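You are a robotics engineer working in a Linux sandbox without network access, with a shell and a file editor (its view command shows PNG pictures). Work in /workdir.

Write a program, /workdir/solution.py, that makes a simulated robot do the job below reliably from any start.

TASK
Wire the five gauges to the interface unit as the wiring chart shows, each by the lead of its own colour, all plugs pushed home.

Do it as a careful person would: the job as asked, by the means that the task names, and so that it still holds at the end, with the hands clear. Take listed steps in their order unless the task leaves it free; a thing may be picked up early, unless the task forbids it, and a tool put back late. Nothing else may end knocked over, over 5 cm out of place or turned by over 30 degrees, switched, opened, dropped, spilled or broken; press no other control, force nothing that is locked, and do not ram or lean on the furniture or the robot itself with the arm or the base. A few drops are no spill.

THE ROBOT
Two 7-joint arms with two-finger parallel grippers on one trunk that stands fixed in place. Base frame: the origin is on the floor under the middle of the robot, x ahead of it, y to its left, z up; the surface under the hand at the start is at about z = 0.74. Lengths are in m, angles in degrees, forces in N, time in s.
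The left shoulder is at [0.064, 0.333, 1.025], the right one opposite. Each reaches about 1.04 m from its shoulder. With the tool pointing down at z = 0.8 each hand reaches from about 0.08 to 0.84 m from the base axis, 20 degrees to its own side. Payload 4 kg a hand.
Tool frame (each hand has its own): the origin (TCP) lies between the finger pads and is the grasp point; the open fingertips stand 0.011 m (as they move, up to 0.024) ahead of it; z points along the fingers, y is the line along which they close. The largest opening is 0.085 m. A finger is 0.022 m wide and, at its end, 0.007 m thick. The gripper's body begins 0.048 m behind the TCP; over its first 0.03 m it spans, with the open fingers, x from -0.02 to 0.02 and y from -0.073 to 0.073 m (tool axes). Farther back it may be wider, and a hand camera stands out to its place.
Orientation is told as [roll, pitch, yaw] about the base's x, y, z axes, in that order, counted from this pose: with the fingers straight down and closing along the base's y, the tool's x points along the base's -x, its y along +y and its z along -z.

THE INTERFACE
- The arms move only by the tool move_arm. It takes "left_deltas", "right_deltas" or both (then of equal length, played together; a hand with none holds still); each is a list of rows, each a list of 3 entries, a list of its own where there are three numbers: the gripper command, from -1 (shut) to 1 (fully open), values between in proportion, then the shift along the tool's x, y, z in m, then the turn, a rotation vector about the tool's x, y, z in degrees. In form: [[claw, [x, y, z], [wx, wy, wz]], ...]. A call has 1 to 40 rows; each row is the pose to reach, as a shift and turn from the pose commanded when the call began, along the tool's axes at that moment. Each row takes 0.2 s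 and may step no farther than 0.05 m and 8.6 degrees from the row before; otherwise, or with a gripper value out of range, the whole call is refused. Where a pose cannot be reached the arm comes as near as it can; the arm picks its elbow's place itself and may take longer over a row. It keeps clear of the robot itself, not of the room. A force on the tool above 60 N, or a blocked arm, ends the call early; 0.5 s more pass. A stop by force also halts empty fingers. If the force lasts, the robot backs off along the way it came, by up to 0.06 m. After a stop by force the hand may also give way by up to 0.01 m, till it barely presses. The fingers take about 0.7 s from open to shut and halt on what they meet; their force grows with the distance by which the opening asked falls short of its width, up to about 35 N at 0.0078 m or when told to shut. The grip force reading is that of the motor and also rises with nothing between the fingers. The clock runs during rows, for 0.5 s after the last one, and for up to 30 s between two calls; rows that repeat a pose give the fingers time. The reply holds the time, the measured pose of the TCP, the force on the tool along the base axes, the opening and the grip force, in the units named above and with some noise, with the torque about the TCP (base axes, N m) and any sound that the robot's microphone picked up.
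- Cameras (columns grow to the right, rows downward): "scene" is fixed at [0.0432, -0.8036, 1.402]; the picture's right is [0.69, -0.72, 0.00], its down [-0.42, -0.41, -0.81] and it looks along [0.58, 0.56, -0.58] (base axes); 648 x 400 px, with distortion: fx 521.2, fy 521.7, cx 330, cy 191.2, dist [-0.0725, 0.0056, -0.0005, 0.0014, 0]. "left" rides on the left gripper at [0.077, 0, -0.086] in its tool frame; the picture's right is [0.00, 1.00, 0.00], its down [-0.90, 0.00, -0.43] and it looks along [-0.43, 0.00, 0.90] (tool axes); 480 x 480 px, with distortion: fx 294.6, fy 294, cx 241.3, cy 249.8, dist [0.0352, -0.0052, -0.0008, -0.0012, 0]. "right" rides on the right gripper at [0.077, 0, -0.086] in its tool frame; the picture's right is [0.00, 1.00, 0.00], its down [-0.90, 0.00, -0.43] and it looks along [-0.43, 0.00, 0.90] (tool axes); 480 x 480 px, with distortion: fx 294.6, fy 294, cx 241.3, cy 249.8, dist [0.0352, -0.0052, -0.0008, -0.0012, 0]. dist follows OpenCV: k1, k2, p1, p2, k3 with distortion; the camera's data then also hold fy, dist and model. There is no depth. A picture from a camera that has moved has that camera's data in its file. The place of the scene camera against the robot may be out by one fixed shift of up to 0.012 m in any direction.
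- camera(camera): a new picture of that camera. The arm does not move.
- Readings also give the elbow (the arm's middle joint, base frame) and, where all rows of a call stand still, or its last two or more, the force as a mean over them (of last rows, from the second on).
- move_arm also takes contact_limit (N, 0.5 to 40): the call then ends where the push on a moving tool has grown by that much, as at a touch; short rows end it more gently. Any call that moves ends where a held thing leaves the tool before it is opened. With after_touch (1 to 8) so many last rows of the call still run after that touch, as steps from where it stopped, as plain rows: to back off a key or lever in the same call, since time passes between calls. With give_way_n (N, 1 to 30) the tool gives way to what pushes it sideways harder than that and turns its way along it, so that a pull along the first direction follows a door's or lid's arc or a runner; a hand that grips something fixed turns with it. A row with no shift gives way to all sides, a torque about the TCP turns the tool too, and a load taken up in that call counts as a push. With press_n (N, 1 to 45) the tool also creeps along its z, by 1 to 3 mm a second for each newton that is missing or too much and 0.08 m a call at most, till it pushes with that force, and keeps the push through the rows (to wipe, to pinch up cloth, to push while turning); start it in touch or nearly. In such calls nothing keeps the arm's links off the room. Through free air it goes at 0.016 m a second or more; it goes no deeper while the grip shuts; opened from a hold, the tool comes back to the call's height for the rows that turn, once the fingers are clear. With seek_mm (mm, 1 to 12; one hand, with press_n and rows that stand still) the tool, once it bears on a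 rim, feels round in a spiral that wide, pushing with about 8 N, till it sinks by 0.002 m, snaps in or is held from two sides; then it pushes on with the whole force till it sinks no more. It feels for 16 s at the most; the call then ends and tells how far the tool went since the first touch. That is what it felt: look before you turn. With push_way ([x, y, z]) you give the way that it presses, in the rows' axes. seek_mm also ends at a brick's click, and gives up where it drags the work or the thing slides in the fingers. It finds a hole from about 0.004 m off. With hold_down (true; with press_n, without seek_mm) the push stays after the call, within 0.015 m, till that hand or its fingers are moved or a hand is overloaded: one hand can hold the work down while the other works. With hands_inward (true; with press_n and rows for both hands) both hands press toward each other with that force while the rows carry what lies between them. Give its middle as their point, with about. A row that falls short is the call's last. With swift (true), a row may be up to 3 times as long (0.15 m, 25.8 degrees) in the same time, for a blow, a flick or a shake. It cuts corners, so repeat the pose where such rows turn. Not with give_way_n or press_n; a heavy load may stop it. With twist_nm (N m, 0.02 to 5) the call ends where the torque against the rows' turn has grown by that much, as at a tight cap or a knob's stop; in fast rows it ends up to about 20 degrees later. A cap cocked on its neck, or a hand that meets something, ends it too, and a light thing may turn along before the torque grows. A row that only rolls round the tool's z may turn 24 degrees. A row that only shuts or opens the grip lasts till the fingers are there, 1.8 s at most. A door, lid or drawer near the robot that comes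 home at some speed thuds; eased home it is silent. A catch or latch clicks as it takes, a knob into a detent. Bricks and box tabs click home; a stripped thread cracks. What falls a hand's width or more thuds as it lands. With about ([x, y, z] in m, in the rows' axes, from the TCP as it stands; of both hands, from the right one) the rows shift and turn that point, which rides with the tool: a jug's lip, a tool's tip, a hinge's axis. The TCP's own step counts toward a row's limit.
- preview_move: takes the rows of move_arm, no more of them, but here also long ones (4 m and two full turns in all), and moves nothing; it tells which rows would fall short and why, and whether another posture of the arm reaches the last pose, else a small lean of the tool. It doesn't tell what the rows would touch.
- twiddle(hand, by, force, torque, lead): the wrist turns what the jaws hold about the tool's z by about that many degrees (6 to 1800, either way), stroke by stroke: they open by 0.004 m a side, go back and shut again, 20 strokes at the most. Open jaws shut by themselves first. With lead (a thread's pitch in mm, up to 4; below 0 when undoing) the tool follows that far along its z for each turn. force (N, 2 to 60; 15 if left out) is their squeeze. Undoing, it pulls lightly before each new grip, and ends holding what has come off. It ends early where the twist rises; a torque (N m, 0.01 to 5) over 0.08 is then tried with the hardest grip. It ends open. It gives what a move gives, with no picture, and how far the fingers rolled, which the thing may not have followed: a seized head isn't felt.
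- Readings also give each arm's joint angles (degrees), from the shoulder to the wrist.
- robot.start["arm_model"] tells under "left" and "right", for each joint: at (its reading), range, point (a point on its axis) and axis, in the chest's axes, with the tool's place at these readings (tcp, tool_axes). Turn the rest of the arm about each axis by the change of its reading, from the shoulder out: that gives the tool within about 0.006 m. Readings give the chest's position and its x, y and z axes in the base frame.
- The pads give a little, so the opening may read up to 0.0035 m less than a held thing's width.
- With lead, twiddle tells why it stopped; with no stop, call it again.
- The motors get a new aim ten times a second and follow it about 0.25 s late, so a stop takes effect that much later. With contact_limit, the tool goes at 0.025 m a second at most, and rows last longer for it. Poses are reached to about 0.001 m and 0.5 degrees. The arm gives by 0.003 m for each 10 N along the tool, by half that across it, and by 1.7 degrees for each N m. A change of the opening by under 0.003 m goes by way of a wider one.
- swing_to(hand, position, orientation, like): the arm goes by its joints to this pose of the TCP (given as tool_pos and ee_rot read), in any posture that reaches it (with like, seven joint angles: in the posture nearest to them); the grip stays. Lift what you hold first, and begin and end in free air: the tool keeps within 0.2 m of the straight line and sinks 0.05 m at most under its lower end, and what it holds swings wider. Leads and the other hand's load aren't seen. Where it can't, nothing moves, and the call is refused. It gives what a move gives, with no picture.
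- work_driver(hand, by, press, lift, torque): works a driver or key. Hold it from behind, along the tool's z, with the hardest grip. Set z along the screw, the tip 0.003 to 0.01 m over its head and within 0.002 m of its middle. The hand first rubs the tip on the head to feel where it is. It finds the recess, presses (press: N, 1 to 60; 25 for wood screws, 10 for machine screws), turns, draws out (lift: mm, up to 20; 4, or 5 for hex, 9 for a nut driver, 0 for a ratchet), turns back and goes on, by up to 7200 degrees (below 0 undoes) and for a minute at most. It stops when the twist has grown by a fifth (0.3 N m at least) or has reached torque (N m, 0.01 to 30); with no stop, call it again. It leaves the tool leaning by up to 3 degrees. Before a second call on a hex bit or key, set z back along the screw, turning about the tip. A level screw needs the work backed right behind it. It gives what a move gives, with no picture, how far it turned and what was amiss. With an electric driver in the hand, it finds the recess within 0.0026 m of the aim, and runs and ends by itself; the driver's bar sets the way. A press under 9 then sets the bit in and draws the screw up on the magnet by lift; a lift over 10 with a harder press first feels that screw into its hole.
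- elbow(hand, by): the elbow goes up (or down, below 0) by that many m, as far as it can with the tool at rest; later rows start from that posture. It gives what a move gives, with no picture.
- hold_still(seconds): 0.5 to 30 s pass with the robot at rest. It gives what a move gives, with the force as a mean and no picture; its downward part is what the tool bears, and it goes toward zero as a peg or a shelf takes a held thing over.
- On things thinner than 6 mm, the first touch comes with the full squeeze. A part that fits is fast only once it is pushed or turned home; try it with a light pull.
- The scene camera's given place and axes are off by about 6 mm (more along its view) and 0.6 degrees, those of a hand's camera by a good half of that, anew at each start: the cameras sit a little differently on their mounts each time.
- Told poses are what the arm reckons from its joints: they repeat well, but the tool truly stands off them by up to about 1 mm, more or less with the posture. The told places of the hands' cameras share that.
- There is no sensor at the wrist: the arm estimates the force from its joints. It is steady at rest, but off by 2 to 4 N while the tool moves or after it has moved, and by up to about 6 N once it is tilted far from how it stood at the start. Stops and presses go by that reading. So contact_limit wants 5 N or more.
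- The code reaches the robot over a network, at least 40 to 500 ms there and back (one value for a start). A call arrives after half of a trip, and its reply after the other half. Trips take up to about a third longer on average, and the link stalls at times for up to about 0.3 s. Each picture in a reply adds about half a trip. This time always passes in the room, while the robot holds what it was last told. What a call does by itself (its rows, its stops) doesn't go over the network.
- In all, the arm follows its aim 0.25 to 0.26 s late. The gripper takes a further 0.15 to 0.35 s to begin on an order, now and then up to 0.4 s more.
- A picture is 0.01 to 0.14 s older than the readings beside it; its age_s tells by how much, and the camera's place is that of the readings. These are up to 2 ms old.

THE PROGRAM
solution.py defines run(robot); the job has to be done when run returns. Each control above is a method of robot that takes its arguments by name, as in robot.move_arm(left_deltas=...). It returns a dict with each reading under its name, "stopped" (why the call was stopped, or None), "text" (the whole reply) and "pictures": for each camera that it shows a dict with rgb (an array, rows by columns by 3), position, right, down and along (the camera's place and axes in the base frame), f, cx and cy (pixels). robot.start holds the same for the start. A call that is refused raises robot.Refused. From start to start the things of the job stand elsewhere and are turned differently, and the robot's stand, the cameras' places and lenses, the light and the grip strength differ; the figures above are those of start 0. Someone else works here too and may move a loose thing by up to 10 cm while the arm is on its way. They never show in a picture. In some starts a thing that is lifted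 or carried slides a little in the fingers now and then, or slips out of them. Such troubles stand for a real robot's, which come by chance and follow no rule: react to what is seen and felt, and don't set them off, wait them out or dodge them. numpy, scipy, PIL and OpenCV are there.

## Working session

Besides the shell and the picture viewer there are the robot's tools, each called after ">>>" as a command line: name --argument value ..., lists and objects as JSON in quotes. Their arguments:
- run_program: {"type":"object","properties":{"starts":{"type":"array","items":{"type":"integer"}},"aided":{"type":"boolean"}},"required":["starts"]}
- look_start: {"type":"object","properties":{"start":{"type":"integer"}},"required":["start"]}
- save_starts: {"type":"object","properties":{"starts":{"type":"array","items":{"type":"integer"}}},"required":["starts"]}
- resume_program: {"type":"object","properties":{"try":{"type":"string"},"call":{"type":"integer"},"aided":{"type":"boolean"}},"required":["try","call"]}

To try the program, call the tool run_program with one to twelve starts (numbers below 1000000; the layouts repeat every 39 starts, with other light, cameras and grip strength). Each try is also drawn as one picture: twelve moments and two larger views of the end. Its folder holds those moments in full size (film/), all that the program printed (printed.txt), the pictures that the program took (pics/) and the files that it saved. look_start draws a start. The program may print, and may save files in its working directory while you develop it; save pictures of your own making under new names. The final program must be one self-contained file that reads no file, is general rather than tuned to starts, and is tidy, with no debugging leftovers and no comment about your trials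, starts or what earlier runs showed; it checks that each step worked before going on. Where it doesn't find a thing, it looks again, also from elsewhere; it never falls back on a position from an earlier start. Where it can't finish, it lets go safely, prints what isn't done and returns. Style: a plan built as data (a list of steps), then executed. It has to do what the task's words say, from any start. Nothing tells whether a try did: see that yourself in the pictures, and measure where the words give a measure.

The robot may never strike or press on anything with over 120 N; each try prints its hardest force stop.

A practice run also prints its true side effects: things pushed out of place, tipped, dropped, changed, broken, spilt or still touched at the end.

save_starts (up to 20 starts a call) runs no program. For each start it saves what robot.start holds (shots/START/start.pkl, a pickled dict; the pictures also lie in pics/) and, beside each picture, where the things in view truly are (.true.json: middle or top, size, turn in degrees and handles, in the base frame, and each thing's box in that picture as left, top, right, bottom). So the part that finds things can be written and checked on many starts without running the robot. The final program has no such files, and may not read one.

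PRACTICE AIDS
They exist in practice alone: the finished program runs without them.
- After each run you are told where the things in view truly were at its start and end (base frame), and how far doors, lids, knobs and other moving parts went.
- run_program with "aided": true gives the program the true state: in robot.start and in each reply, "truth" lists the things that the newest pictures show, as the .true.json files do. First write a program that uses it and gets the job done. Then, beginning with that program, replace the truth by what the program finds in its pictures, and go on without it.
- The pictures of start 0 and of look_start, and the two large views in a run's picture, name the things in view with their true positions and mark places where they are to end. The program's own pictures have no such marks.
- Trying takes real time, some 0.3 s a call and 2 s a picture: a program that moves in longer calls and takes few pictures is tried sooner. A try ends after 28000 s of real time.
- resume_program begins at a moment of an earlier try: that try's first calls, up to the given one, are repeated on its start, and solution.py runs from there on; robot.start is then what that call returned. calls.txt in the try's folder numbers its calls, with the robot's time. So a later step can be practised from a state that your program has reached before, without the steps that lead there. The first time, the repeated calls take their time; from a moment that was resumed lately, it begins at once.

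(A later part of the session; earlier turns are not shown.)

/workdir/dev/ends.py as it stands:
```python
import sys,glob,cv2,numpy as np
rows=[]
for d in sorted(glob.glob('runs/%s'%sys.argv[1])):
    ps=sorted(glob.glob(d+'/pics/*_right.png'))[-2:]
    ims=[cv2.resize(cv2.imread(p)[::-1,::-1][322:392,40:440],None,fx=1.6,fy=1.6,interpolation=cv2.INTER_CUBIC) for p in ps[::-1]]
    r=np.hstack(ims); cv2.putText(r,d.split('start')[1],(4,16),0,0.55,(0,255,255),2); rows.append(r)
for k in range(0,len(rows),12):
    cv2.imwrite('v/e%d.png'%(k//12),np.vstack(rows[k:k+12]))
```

>>> run_program --starts '[7800,7808,7812,7830,7835,7836,7837,7838,7831,7807,7802,7820]'

```text
start 7800: the program ran to its end; ended at 951 s after 374 calls; force stops 0; side effects: none; picture: runs/034_start7800/film.png
truly, at the start (base frame, m): yellow lead middle [0.468, -0.072, 0.743]; yellow plug middle [0.61, -0.059, 0.747], turned -96.0 degrees; yellow plug middle [0.602, -0.107, 0.747], turned -96.0 degrees; red lead middle [0.485, -0.115, 0.743]; red plug middle [0.615, -0.164, 0.747], turned -121.0 degrees; red plug middle [0.593, -0.209, 0.747], turned -120.0 degrees; white lead middle [0.482, -0.243, 0.743]; white plug middle [0.622, -0.259, 0.747], turned -107.0 degrees; white plug middle [0.607, -0.309, 0.747], turned -107.0 degrees; green lead middle [0.528, -0.339, 0.743]; green plug middle [0.668, -0.358, 0.747], turned -108.0 degrees; green plug middle [0.651, -0.408, 0.747], turned -108.0 degrees; blue lead middle [0.523, -0.541, 0.743]; blue plug middle [0.658, -0.503, 0.747], turned -85.0 degrees; blue plug middle [0.663, -0.555, 0.747], turned -85.0 degrees; blue bezel middle [0.726, 0.538, 0.744], turned -90.0 degrees
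truly, at the end (base frame, m): yellow lead middle [0.613, -0.362, 0.766]; yellow plug middle [0.7, -0.227, 0.774], turned -90.0 degrees; yellow plug middle [0.7, -0.529, 0.774], turned -91.0 degrees; red lead middle [0.612, -0.259, 0.765]; red plug middle [0.7, -0.062, 0.774], turned 91.0 degrees; red plug middle [0.701, -0.407, 0.774], turned -90.0 degrees; white lead middle [0.576, -0.336, 0.753]; white plug middle [0.7, -0.282, 0.774], turned -90.0 degrees; white plug middle [0.701, -0.447, 0.774], turned -92.0 degrees; green lead middle [0.582, -0.258, 0.753]; green plug middle [0.7, -0.117, 0.774], turned -89.0 degrees; green plug middle [0.701, -0.366, 0.774], turned -90.0 degrees; blue lead middle [0.598, -0.346, 0.758]; blue plug middle [0.7, -0.172, 0.774], turned -89.0 degrees; blue plug middle [0.701, -0.489, 0.774], turned -90.0 degrees; gauge frame middle [0.756, -0.172, 0.819], turned -90.0 degrees
carry yellow plug in socket 4 of the gauge frame - the plug has to be laid down and taken anew
carry yellow plug in socket 4 of the gauge frame - the plug has to be laid down and taken anew

start 7808: the program ran to its end; ended at 795 s after 355 calls; force stops 0; side effects: none; picture: runs/034_start7808/film.png
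truly, at the start (base frame, m): yellow lead middle [0.319, -0.021, 0.742]; yellow plug middle [0.45, -0.074, 0.747], turned -122.0 degrees; yellow plug middle [0.422, -0.117, 0.747], turned -122.0 degrees; red lead middle [0.42, -0.237, 0.744]; red plug middle [0.529, -0.151, 0.747], turned -60.0 degrees; red plug middle [0.556, -0.196, 0.747], turned -63.0 degrees; white lead middle [0.402, -0.307, 0.743]; white plug middle [0.54, -0.276, 0.747], turned -83.0 degrees; white plug middle [0.541, -0.327, 0.747], turned -88.0 degrees; green lead middle [0.398, -0.41, 0.743]; green plug middle [0.532, -0.367, 0.747], turned -82.0 degrees; green plug middle [0.538, -0.417, 0.747], turned -87.0 degrees; blue lead middle [0.375, -0.462, 0.744]; blue plug middle [0.513, -0.471, 0.747], turned -98.0 degrees; blue plug middle [0.505, -0.523, 0.747], turned -106.0 degrees; white lamp module middle [0.579, 0.085, 0.75], turned 90.0 degrees
truly, at the end (base frame, m): yellow lead middle [0.511, -0.38, 0.765]; yellow plug middle [0.591, -0.23, 0.774], turned -91.0 degrees; yellow plug middle [0.595, -0.526, 0.774], turned -86.0 degrees; red lead middle [0.484, -0.236, 0.754]; red plug middle [0.595, -0.066, 0.774], turned -90.0 degrees; red plug middle [0.588, -0.403, 0.774], turned -87.0 degrees; white lead middle [0.467, -0.329, 0.754]; white plug middle [0.59, -0.285, 0.774], turned -92.0 degrees; white plug middle [0.59, -0.444, 0.774], turned -87.0 degrees; green lead middle [0.467, -0.261, 0.755]; green plug middle [0.593, -0.121, 0.774], turned -90.0 degrees; green plug middle [0.585, -0.362, 0.774], turned -86.0 degrees; blue lead middle [0.48, -0.331, 0.756]; blue plug middle [0.592, -0.175, 0.774], turned -91.0 degrees; blue plug middle [0.593, -0.485, 0.774], turned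 -87.0 degrees; gauge frame middle [0.648, -0.177, 0.819], turned -91.0 degrees
take red plug in socket 2 of the interface unit - the plug had to be drawn out by its cable
take red plug in socket 2 of the interface unit - the fingers closed on something else

start 7812: the program ran to its end; ended at 739 s after 351 calls; force stops 0; side effects: none; picture: runs/034_start7812/film.png
truly, at the start (base frame, m): yellow lead middle [0.495, -0.055, 0.743]; yellow plug middle [0.631, -0.09, 0.747], turned -115.0 degrees; yellow plug middle [0.609, -0.138, 0.747], turned -115.0 degrees; red lead middle [0.459, -0.265, 0.743]; red plug middle [0.586, -0.203, 0.747], turned -75.0 degrees; red plug middle [0.6, -0.253, 0.747], turned -75.0 degrees; white lead middle [0.429, -0.38, 0.742]; white plug middle [0.568, -0.397, 0.747], turned -108.0 degrees; white plug middle [0.553, -0.447, 0.747], turned -108.0 degrees; green lead middle [0.497, -0.469, 0.744]; green plug middle [0.631, -0.438, 0.747], turned -82.0 degrees; green plug middle [0.638, -0.49, 0.747], turned -82.0 degrees; blue lead middle [0.519, -0.602, 0.743]; blue plug middle [0.653, -0.562, 0.747], turned -84.0 degrees; blue plug middle [0.659, -0.613, 0.747], turned -84.0 degrees; white lamp module middle [0.679, 0.035, 0.75], turned 90.0 degrees
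truly, at the end (base frame, m): yellow lead middle [0.614, -0.427, 0.764]; yellow plug middle [0.688, -0.27, 0.774], turned -90.0 degrees; yellow plug middle [0.693, -0.575, 0.774], turned -89.0 degrees; red lead middle [0.584, -0.28, 0.757]; red plug middle [0.689, -0.105, 0.774], turned -90.0 degrees; red plug middle [0.69, -0.452, 0.774], turned -89.0 degrees; white lead middle [0.557, -0.407, 0.752]; white plug middle [0.688, -0.325, 0.774], turned -90.0 degrees; white plug middle [0.691, -0.493, 0.774], turned -89.0 degrees; green lead middle [0.564, -0.29, 0.753]; green plug middle [0.689, -0.16, 0.774], turned -90.0 degrees; green plug middle [0.689, -0.411, 0.774], turned -88.0 degrees; blue lead middle [0.578, -0.375, 0.757]; blue plug middle [0.688, -0.215, 0.774], turned -89.0 degrees; blue plug middle [0.692, -0.534, 0.774], turned -89.0 degrees; gauge frame middle [0.744, -0.215, 0.819], turned -90.0 degrees

start 7830: the program ran to its end; ended at 665 s after 318 calls; force stops 0; side effects: none; picture: runs/034_start7830/film.png
truly, at the start (base frame, m): yellow lead middle [0.544, -0.108, 0.744]; yellow plug middle [0.672, -0.049, 0.747], turned -76.0 degrees; yellow plug middle [0.684, -0.099, 0.747], turned -80.0 degrees; red lead middle [0.557, -0.172, 0.743]; red plug middle [0.689, -0.147, 0.747], turned -88.0 degrees; red plug middle [0.702, -0.194, 0.747], turned -91.0 degrees; white lead middle [0.47, -0.358, 0.742]; white plug middle [0.611, -0.342, 0.747], turned -98.0 degrees; white plug middle [0.606, -0.394, 0.747], turned -96.0 degrees; green lead middle [0.562, -0.335, 0.743]; green plug middle [0.702, -0.349, 0.747], turned -105.0 degrees; green plug middle [0.688, -0.398, 0.747], turned -109.0 degrees; blue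 lead middle [0.556, -0.534, 0.743]; blue plug middle [0.696, -0.53, 0.747], turned -99.0 degrees; blue plug middle [0.688, -0.582, 0.747], turned -99.0 degrees
truly, at the end (base frame, m): yellow lead middle [0.642, -0.358, 0.764]; yellow plug middle [0.74, -0.521, 0.774], turned -92.0 degrees; yellow plug middle [0.75, -0.227, 0.774], turned -90.0 degrees; red lead middle [0.639, -0.227, 0.755]; red plug middle [0.75, -0.062, 0.774], turned -90.0 degrees; red plug middle [0.744, -0.398, 0.774], turned -93.0 degrees; white lead middle [0.613, -0.364, 0.753]; white plug middle [0.75, -0.282, 0.774], turned -90.0 degrees; white plug middle [0.743, -0.439, 0.774], turned -92.0 degrees; green lead middle [0.621, -0.239, 0.754]; green plug middle [0.75, -0.117, 0.774], turned -89.0 degrees; green plug middle [0.745, -0.357, 0.774], turned -92.0 degrees; blue lead middle [0.67, -0.323, 0.767]; blue plug middle [0.75, -0.172, 0.774], turned -90.0 degrees; blue plug middle [0.741, -0.48, 0.774], turned -92.0 degrees; gauge frame middle [0.806, -0.172, 0.819], turned -90.0 degrees

start 7835: the program ran to its end; ended at 693 s after 329 calls; force stops 0; side effects: none; picture: runs/034_start7835/film.png
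truly, at the start (base frame, m): yellow lead middle [0.381, -0.027, 0.743]; yellow plug middle [0.521, -0.044, 0.747], turned -107.0 degrees; yellow plug middle [0.505, -0.094, 0.747], turned -107.0 degrees; red lead middle [0.391, -0.216, 0.743]; red plug middle [0.529, -0.185, 0.747], turned -88.0 degrees; red plug middle [0.531, -0.237, 0.747], turned -88.0 degrees; white lead middle [0.352, -0.352, 0.743]; white plug middle [0.484, -0.303, 0.747], turned -80.0 degrees; white plug middle [0.493, -0.354, 0.747], turned -80.0 degrees; green lead middle [0.438, -0.397, 0.744]; green plug middle [0.573, -0.349, 0.747], turned -88.0 degrees; green plug middle [0.575, -0.4, 0.747], turned -88.0 degrees; blue lead middle [0.494, -0.578, 0.743]; blue plug middle [0.635, -0.583, 0.747], turned -103.0 degrees; blue plug middle [0.623, -0.634, 0.747], turned -103.0 degrees; gauge frame middle [0.656, -0.172, 0.819], turned -90.0 degrees
truly, at the end (base frame, m): yellow lead middle [0.517, -0.372, 0.764]; yellow plug middle [0.6, -0.227, 0.774], turned -90.0 degrees; yellow plug middle [0.601, -0.529, 0.774], turned -91.0 degrees; red lead middle [0.501, -0.249, 0.76]; red plug middle [0.6, -0.062, 0.774], turned -90.0 degrees; red plug middle [0.602, -0.406, 0.774], turned -91.0 degrees; white lead middle [0.468, -0.363, 0.752]; white plug middle [0.6, -0.282, 0.774], turned -90.0 degrees; white plug middle [0.601, -0.447, 0.774], turned -91.0 degrees; green lead middle [0.48, -0.261, 0.754]; green plug middle [0.6, -0.117, 0.774], turned -90.0 degrees; green plug middle [0.602, -0.365, 0.774], turned -91.0 degrees; blue lead middle [0.527, -0.33, 0.763]; blue plug middle [0.6, -0.172, 0.774], turned -89.0 degrees; blue plug middle [0.601, -0.488, 0.774], turned -92.0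 degrees; gauge frame middle [0.656, -0.172, 0.819], turned -90.0 degrees

start 7836: the program ran to its end; ended at 1306 s after 536 calls; force stops 0; side effects: none; picture: runs/034_start7836/film.png
truly, at the start (base frame, m): yellow lead middle [0.484, -0.086, 0.742]; yellow plug middle [0.62, -0.12, 0.747], turned -114.0 degrees; yellow plug middle [0.599, -0.167, 0.747], turned -114.0 degrees; red lead middle [0.444, -0.328, 0.74]; red plug middle [0.581, -0.295, 0.747], turned -87.0 degrees; red plug middle [0.583, -0.346, 0.747], turned -87.0 degrees; white lead middle [0.558, -0.312, 0.744]; white plug middle [0.697, -0.318, 0.747], turned -103.0 degrees; white plug middle [0.686, -0.369, 0.747], turned -103.0 degrees; green lead middle [0.538, -0.442, 0.743]; green plug middle [0.675, -0.408, 0.747], turned -87.0 degrees; green plug middle [0.678, -0.46, 0.747], turned -87.0 degrees; blue lead middle [0.534, -0.536, 0.743]; blue plug middle [0.675, -0.534, 0.747], turned -100.0 degrees; blue plug middle [0.666, -0.585, 0.747], turned -100.0 degrees
truly, at the end (base frame, m): yellow lead middle [0.621, -0.42, 0.757]; yellow plug middle [0.739, -0.279, 0.774], turned -89.0 degrees; yellow plug middle [0.741, -0.568, 0.774], turned -90.0 degrees; red lead middle [0.641, -0.295, 0.753]; red plug middle [0.737, -0.114, 0.774], turned -89.0 degrees; red plug middle [0.741, -0.445, 0.774], turned -90.0 degrees; white lead middle [0.61, -0.415, 0.751]; white plug middle [0.74, -0.334, 0.774], turned -89.0 degrees; white plug middle [0.741, -0.486, 0.774], turned -90.0 degrees; green lead middle [0.64, -0.298, 0.758]; green plug middle [0.741, -0.403, 0.774], turned -91.0 degrees; green plug middle [0.737, -0.169, 0.774], turned -88.0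 degrees; blue lead middle [0.624, -0.368, 0.756]; blue plug middle [0.738, -0.224, 0.774], turned -89.0 degrees; blue plug middle [0.741, -0.526, 0.774], turned -90.0 degrees; gauge frame middle [0.794, -0.223, 0.819], turned -89.0 degrees
carry red plug in socket 1 of the gauge frame - a cable held the plug back
take yellow plug in socket 5 of the interface unit - the fingers closed on something else
take yellow plug in socket 5 of the interface unit - the plug had to be drawn out by its cable
carry green plug in socket 1 of the interface unit - a cable held the plug back
carry blue plug in socket 3 of the gauge frame - a cable held the plug back
carry blue plug in socket 4 of the interface unit - a cable held the plug back
take blue plug in socket 3 of the gauge frame - the plug had to be drawn out by its cable
carry blue plug in socket 4 of the interface unit - a cable held the plug back

start 7837: the program ran to its end; ended at 692 s after 339 calls; force stops 0; side effects: none; picture: runs/034_start7837/film.png
truly, at the start (base frame, m): yellow lead middle [0.457, -0.059, 0.743]; yellow plug middle [0.597, -0.071, 0.747], turned -106.0 degrees; yellow plug middle [0.583, -0.121, 0.747], turned -106.0 degrees; red lead middle [0.478, -0.21, 0.743]; red plug middle [0.622, -0.176, 0.747], turned -86.0 degrees; red plug middle [0.61, -0.223, 0.747], turned -81.0 degrees; white lead middle [0.45, -0.284, 0.743]; white plug middle [0.589, -0.299, 0.747], turned -106.0 degrees; white plug middle [0.576, -0.348, 0.747], turned -109.0 degrees; green lead middle [0.525, -0.444, 0.743]; green plug middle [0.647, -0.374, 0.747], turned -70.0 degrees; green plug middle [0.665, -0.423, 0.747], turned -70.0 degrees; blue lead middle [0.491, -0.585, 0.743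]; blue plug middle [0.603, -0.499, 0.747], turned -63.0 degrees; blue plug middle [0.626, -0.546, 0.747], turned -63.0 degrees; white lamp module middle [0.679, 0.085, 0.75], turned 90.0 degrees
truly, at the end (base frame, m): yellow lead middle [0.584, -0.374, 0.757]; yellow plug middle [0.7, -0.227, 0.774], turned -89.0 degrees; yellow plug middle [0.7, -0.53, 0.774], turned -91.0 degrees; red lead middle [0.594, -0.238, 0.756]; red plug middle [0.7, -0.062, 0.774], turned -90.0 degrees; red plug middle [0.7, -0.407, 0.774], turned -91.0 degrees; white lead middle [0.567, -0.36, 0.753]; white plug middle [0.7, -0.282, 0.774], turned -90.0 degrees; white plug middle [0.7, -0.448, 0.774], turned -90.0 degrees; green lead middle [0.576, -0.25, 0.753]; green plug middle [0.7, -0.117, 0.774], turned -90.0 degrees; green plug middle [0.7, -0.366, 0.774], turned -90.0 degrees; blue lead middle [0.588, -0.332, 0.758]; blue plug middle [0.7, -0.172, 0.774], turned -89.0 degrees; blue plug middle [0.7, -0.489, 0.774], turned -90.0 degrees; gauge frame middle [0.756, -0.172, 0.819], turned -90.0 degrees

start 7838: the program ran to its end; ended at 1414 s after 640 calls; force stops 0; side effects: none; picture: runs/034_start7838/film.png
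truly, at the start (base frame, m): yellow lead middle [0.506, -0.126, 0.744]; yellow plug middle [0.631, -0.077, 0.747], turned -78.0 degrees; yellow plug middle [0.652, -0.117, 0.747], turned -82.0 degrees; red lead middle [0.487, -0.174, 0.743]; red plug middle [0.627, -0.181, 0.747], turned -101.0 degrees; red plug middle [0.618, -0.231, 0.747], turned -103.0 degrees; white lead middle [0.495, -0.338, 0.743]; white plug middle [0.634, -0.294, 0.747], turned -85.0 degrees; white plug middle [0.629, -0.345, 0.747], turned -81.0 degrees; green lead middle [0.499, -0.406, 0.743]; green plug middle [0.631, -0.378, 0.747], turned -89.0 degrees; green plug middle [0.643, -0.431, 0.747], turned -90.0 degrees; blue lead middle [0.52, -0.489, 0.743]; blue plug middle [0.659, -0.466, 0.747], turned -91.0 degrees; blue plug middle [0.658, -0.518, 0.747], turned -91.0 degrees; white lamp module middle [0.679, 0.085, 0.75], turned 90.0 degrees
truly, at the end (base frame, m): yellow lead middle [0.605, -0.348, 0.761]; yellow plug middle [0.697, -0.519, 0.774], turned -90.0 degrees; yellow plug middle [0.7, -0.227, 0.774], turned -90.0 degrees; red lead middle [0.605, -0.236, 0.761]; red plug middle [0.699, -0.063, 0.774], turned -87.0 degrees; red plug middle [0.693, -0.397, 0.774], turned -89.0 degrees; white lead middle [0.565, -0.358, 0.753]; white plug middle [0.7, -0.282, 0.774], turned -90.0 degrees; white plug middle [0.694, -0.438, 0.774], turned -89.0 degrees; green lead middle [0.598, -0.256, 0.759]; green plug middle [0.692, -0.356, 0.774], turned -88.0 degrees; green plug middle [0.7, -0.117, 0.774], turned -89.0 degrees; blue lead middle [0.61, -0.319, 0.756]; blue plug middle [0.7, -0.172, 0.774], turned -89.0 degrees; blue plug middle [0.696, -0.479, 0.774], turned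 -90.0 degrees; gauge frame middle [0.756, -0.172, 0.819], turned -90.0 degrees
take white plug in socket 3 of the interface unit - the plug had to be drawn out by its cable
take green plug in socket 1 of the interface unit - the plug had to be drawn out by its cable
take green plug in socket 1 of the interface unit - the fingers closed on nothing
take green plug in socket 1 of the interface unit - the plug had to be drawn out by its cable
carry green plug in socket 1 of the interface unit - the plug has to be laid down and taken anew
carry green plug in socket 1 of the interface unit - the plug has to be laid down and taken anew
take yellow plug in socket 5 of the interface unit - the plug had to be drawn out by its cable
take yellow plug in socket 5 of the interface unit - the plug had to be drawn out by its cable
take yellow plug in socket 5 of the interface unit - the plug had to be drawn out by its cable
take yellow plug in socket 5 of the interface unit - the plug had to be drawn out by its cable
take yellow plug in socket 5 of the interface unit - the plug had to be drawn out by its cable
take yellow plug in socket 5 of the interface unit - the plug had to be drawn out by its cable
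take yellow plug in socket 5 of the interface unit - the plug had to be drawn out by its cable
take yellow plug in socket 5 of the interface unit - the plug had to be drawn out by its cable

start 7831: the program ran to its end; ended at 1010 s after 422 calls; force stops 0; side effects: none; picture: runs/034_start7831/film.png
truly, at the start (base frame, m): yellow lead middle [0.505, -0.219, 0.743]; yellow plug middle [0.642, -0.188, 0.747], turned -88.0 degrees; yellow plug middle [0.645, -0.241, 0.747], turned -89.0 degrees; red lead middle [0.571, -0.236, 0.743]; red plug middle [0.709, -0.22, 0.747], turned -90.0 degrees; red plug middle [0.709, -0.271, 0.747], turned -93.0 degrees; white lead middle [0.551, -0.352, 0.743]; white plug middle [0.688, -0.32, 0.747], turned -87.0 degrees; white plug middle [0.691, -0.372, 0.747], turned -87.0 degrees; green lead middle [0.518, -0.465, 0.743]; green plug middle [0.656, -0.437, 0.747], turned -89.0 degrees; green plug middle [0.657, -0.489, 0.747], turned -89.0 degrees; blue lead middle [0.571, -0.564, 0.743]; blue plug middle [0.709, -0.593, 0.747], turned -113.0 degrees; blue plug middle [0.689, -0.641, 0.747], turned -113.0 degrees; white lamp module middle [0.729, 0.035, 0.75], turned 90.0 degrees
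truly, at the end (base frame, m): yellow lead middle [0.625, -0.416, 0.757]; yellow plug middle [0.738, -0.288, 0.775], turned -88.0 degrees; yellow plug middle [0.742, -0.58, 0.774], turned -94.0 degrees; red lead middle [0.633, -0.291, 0.755]; red plug middle [0.735, -0.124, 0.774], turned -88.0 degrees; red plug middle [0.748, -0.457, 0.774], turned -93.0 degrees; white lead middle [0.635, -0.379, 0.762]; white plug middle [0.74, -0.343, 0.774], turned -89.0 degrees; white plug middle [0.746, -0.498, 0.774], turned -93.0 degrees; green lead middle [0.616, -0.301, 0.754]; green plug middle [0.736, -0.178, 0.774], turned -88.0 degrees; green plug middle [0.749, -0.416, 0.774], turned -92.0 degrees; blue lead middle [0.631, -0.394, 0.764]; blue plug middle [0.744, -0.539, 0.774], turned -92.0 degrees; blue plug middle [0.737, -0.233, 0.774], turned -89.0 degrees; gauge frame middle [0.793, -0.232, 0.819], turned -89.0 degrees
take green plug in socket 2 of the gauge frame - the plug had to be drawn out by its cable
carry green plug in socket 2 of the gauge frame - a cable held the plug back
take yellow plug in socket 4 of the gauge frame - the fingers closed on nothing

start 7807: the program ran to its end; ended at 844 s after 357 calls; force stops 0; side effects: none; picture: runs/034_start7807/film.png
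truly, at the start (base frame, m): yellow lead middle [0.392, -0.144, 0.743]; yellow plug middle [0.532, -0.125, 0.747], turned -93.0 degrees; yellow plug middle [0.53, -0.177, 0.747], turned -93.0 degrees; red lead middle [0.341, -0.221, 0.743]; red plug middle [0.481, -0.239, 0.747], turned -108.0 degrees; red plug middle [0.465, -0.288, 0.747], turned -108.0 degrees; white lead middle [0.392, -0.397, 0.744]; white plug middle [0.524, -0.341, 0.747], turned -75.0 degrees; white plug middle [0.531, -0.392, 0.747], turned -81.0 degrees; green lead middle [0.366, -0.47, 0.744]; green plug middle [0.498, -0.445, 0.747], turned -89.0 degrees; green plug middle [0.51, -0.488, 0.747], turned -90.0 degrees; blue lead middle [0.424, -0.636, 0.743]; blue plug middle [0.555, -0.584, 0.747], turned -79.0 degrees; blue plug middle [0.565, -0.635, 0.747], turned -79.0 degrees; interface unit middle [0.646, -0.489, 0.776], turned -91.0 degrees
truly, at the end (base frame, m): yellow lead middle [0.508, -0.409, 0.764]; yellow plug middle [0.6, -0.277, 0.774], turned -90.0 degrees; yellow plug middle [0.594, -0.572, 0.774], turned -91.0 degrees; red lead middle [0.491, -0.29, 0.755]; red plug middle [0.6, -0.112, 0.774], turned -89.0 degrees; red plug middle [0.594, -0.449, 0.774], turned -90.0 degrees; white lead middle [0.471, -0.414, 0.753]; white plug middle [0.6, -0.332, 0.774], turned -90.0 degrees; white plug middle [0.593, -0.491, 0.774], turned -89.0 degrees; green lead middle [0.501, -0.32, 0.761]; green plug middle [0.593, -0.408, 0.774], turned -90.0 degrees; green plug middle [0.6, -0.167, 0.774], turned -89.0 degrees; blue lead middle [0.496, -0.392, 0.76]; blue plug middle [0.6, -0.222, 0.774], turned -89.0 degrees; blue plug middle [0.593, -0.531, 0.774], turned -90.0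 degrees; gauge frame middle [0.656, -0.222, 0.819], turned -90.0 degrees
insert green plug in socket 2 of the gauge frame - the plug has to be laid down and taken anew

start 7802: the program ran to its end; ended at 821 s after 348 calls; force stops 0; side effects: none; picture: runs/034_start7802/film.png
truly, at the start (base frame, m): yellow lead middle [0.382, -0.243, 0.739]; yellow plug middle [0.526, -0.187, 0.747], turned -74.0 degrees; yellow plug middle [0.503, -0.231, 0.747], turned -70.0 degrees; red lead middle [0.406, -0.313, 0.741]; red plug middle [0.533, -0.296, 0.747], turned -94.0 degrees; red plug middle [0.554, -0.338, 0.747], turned -92.0 degrees; white lead middle [0.452, -0.474, 0.743]; white plug middle [0.575, -0.402, 0.747], turned -69.0 degrees; white plug middle [0.581, -0.434, 0.747], turned -60.0 degrees; green lead middle [0.52, -0.505, 0.743]; green plug middle [0.658, -0.477, 0.747], turned -90.0 degrees; green plug middle [0.658, -0.53, 0.747], turned -90.0 degrees; blue lead middle [0.51, -0.593, 0.743]; blue plug middle [0.65, -0.585, 0.747], turned -97.0 degrees; blue plug middle [0.643, -0.636, 0.747], turned -97.0 degrees; white lamp module middle [0.679, -0.015, 0.75], turned 90.0 degrees
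truly, at the end (base frame, m): yellow lead middle [0.62, -0.49, 0.766]; yellow plug middle [0.686, -0.333, 0.774], turned -89.0 degrees; yellow plug middle [0.695, -0.638, 0.774], turned -87.0 degrees; red lead middle [0.582, -0.343, 0.754]; red plug middle [0.684, -0.168, 0.774], turned -89.0 degrees; red plug middle [0.689, -0.516, 0.774], turned -87.0 degrees; white lead middle [0.591, -0.429, 0.758]; white plug middle [0.686, -0.388, 0.774], turned -89.0 degrees; white plug middle [0.69, -0.555, 0.774], turned -90.0 degrees; green lead middle [0.602, -0.396, 0.76]; green plug middle [0.684, -0.224, 0.774], turned -88.0 degrees; green plug middle [0.686, -0.475, 0.774], turned -87.0 degrees; blue lead middle [0.578, -0.44, 0.756]; blue plug middle [0.685, -0.278, 0.774], turned -89.0 degrees; blue plug middle [0.693, -0.598, 0.774], turned -87.0 degrees; gauge frame middle [0.741, -0.277, 0.819], turned -89.0 degrees
take white plug in socket 3 of the interface unit - the plug had to be drawn out by its cable

start 7820: the program ran to its end; ended at 933 s after 406 calls; force stops 0; side effects: none; picture: runs/034_start7820/film.png
truly, at the start (base frame, m): yellow lead middle [0.536, 0.007, 0.743]; yellow plug middle [0.672, -0.029, 0.747], turned -115.0 degrees; yellow plug middle [0.65, -0.076, 0.747], turned -115.0 degrees; red lead middle [0.425, -0.279, 0.743]; red plug middle [0.562, -0.244, 0.747], turned -87.0 degrees; red plug middle [0.565, -0.295, 0.747], turned -85.0 degrees; white lead middle [0.51, -0.303, 0.743]; white plug middle [0.646, -0.268, 0.747], turned -86.0 degrees; white plug middle [0.65, -0.32, 0.747], turned -86.0 degrees; green lead middle [0.471, -0.415, 0.743]; green plug middle [0.611, -0.37, 0.747],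 turned -78.0 degrees; green plug middle [0.603, -0.415, 0.747], turned -81.0 degrees; blue lead middle [0.493, -0.553, 0.745]; blue plug middle [0.612, -0.493, 0.747], turned 121.0 degrees; blue plug middle [0.631, -0.555, 0.747], turned 86.0 degrees; interface unit middle [0.746, -0.444, 0.776], turned -93.0 degrees
truly, at the end (base frame, m): yellow lead middle [0.588, -0.36, 0.765]; yellow plug middle [0.687, -0.523, 0.774], turned -93.0 degrees; yellow plug middle [0.7, -0.227, 0.774], turned -90.0 degrees; red lead middle [0.588, -0.229, 0.755]; red plug middle [0.7, -0.062, 0.774], turned -89.0 degrees; red plug middle [0.693, -0.4, 0.774], turned -93.0 degrees; white lead middle [0.563, -0.361, 0.751]; white plug middle [0.7, -0.282, 0.774], turned -90.0 degrees; white plug middle [0.691, -0.441, 0.774], turned -93.0 degrees; green lead middle [0.571, -0.235, 0.755]; green plug middle [0.7, -0.117, 0.774], turned -89.0 degrees; green plug middle [0.695, -0.359, 0.774], turned -93.0 degrees; blue lead middle [0.585, -0.329, 0.763]; blue plug middle [0.7, -0.172, 0.774], turned 90.0 degrees; blue plug middle [0.689, -0.482, 0.774], turned -93.0 degrees; gauge frame middle [0.756, -0.172, 0.819], turned -90.0 degrees
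carry white plug in socket 3 of the interface unit - a cable held the plug back
carry green plug in socket 1 of the interface unit - a cable held the plug back
```

```bash
cd /workdir && python3 dev/ends.py '034*'; for d in runs/032* runs/034*; do echo -n "${d#*start}:$(grep -c ' - ' $d/printed.txt 2>/dev/null || true) "; done; echo; cat runs/032*/printed.txt runs/034*/printed.txt 2>/dev/null | sed 's/.* - //' | sort | uniq -c | sort -rn; cmp solution.py runs/034_start7800/solution.py && cmp solution.py runs/032_start3964/solution.py && echo "final file = tested file"; grep -n "open(\|pickle\|truth\|imwrite\|sleep" solution.py; awk 'length>120' solution.py | wc -l
```

```text
3916:3 3924:1 3926:2 3927:0 3928:0 3929:2 3931:6 3933:0 3934:0 3958:0 3964:6 3971:1 7800:2 7802:1 7807:1 7808:2 7812:0 7820:2 7830:0 7831:3 7835:0 7836:8 7837:0 7838:14 
     25 the plug had to be drawn out by its cable
     10 the plug has to be laid down and taken anew
      9 a cable held the plug back
      3 the fingers closed on something else
      3 another cable lay between the fingers
      2 the plug is no longer where it lay
      2 the fingers closed on nothing
final file = tested file
0
```

View /workdir/v/e0.png

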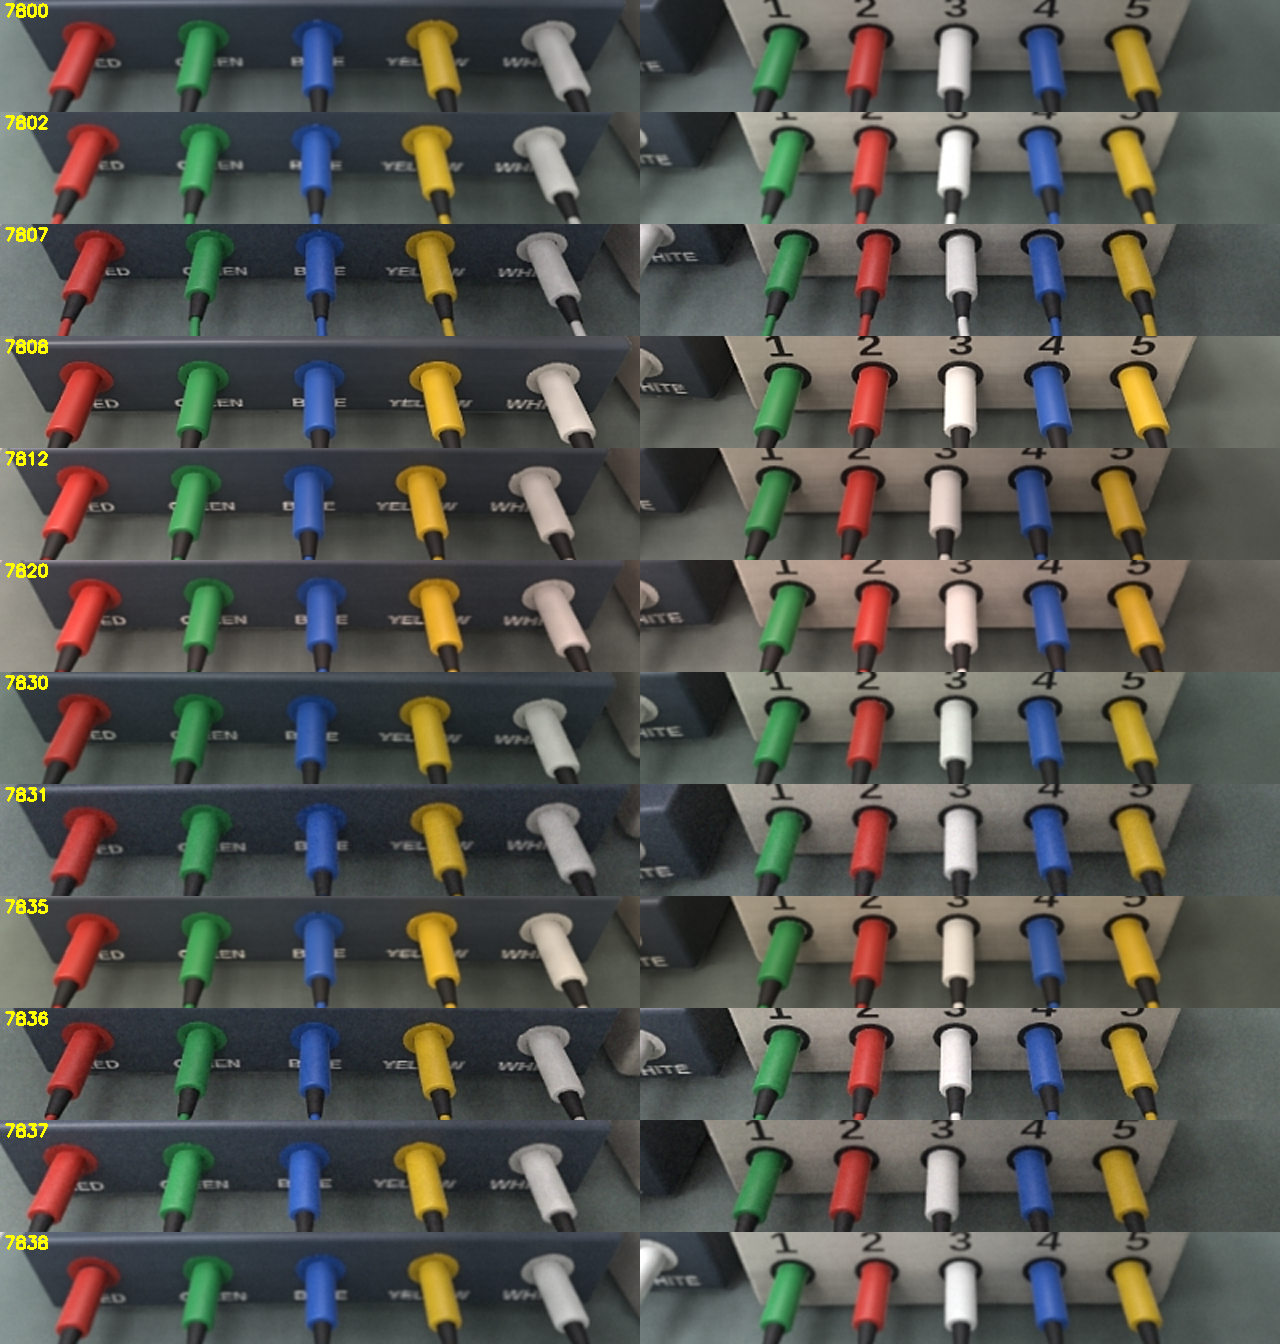

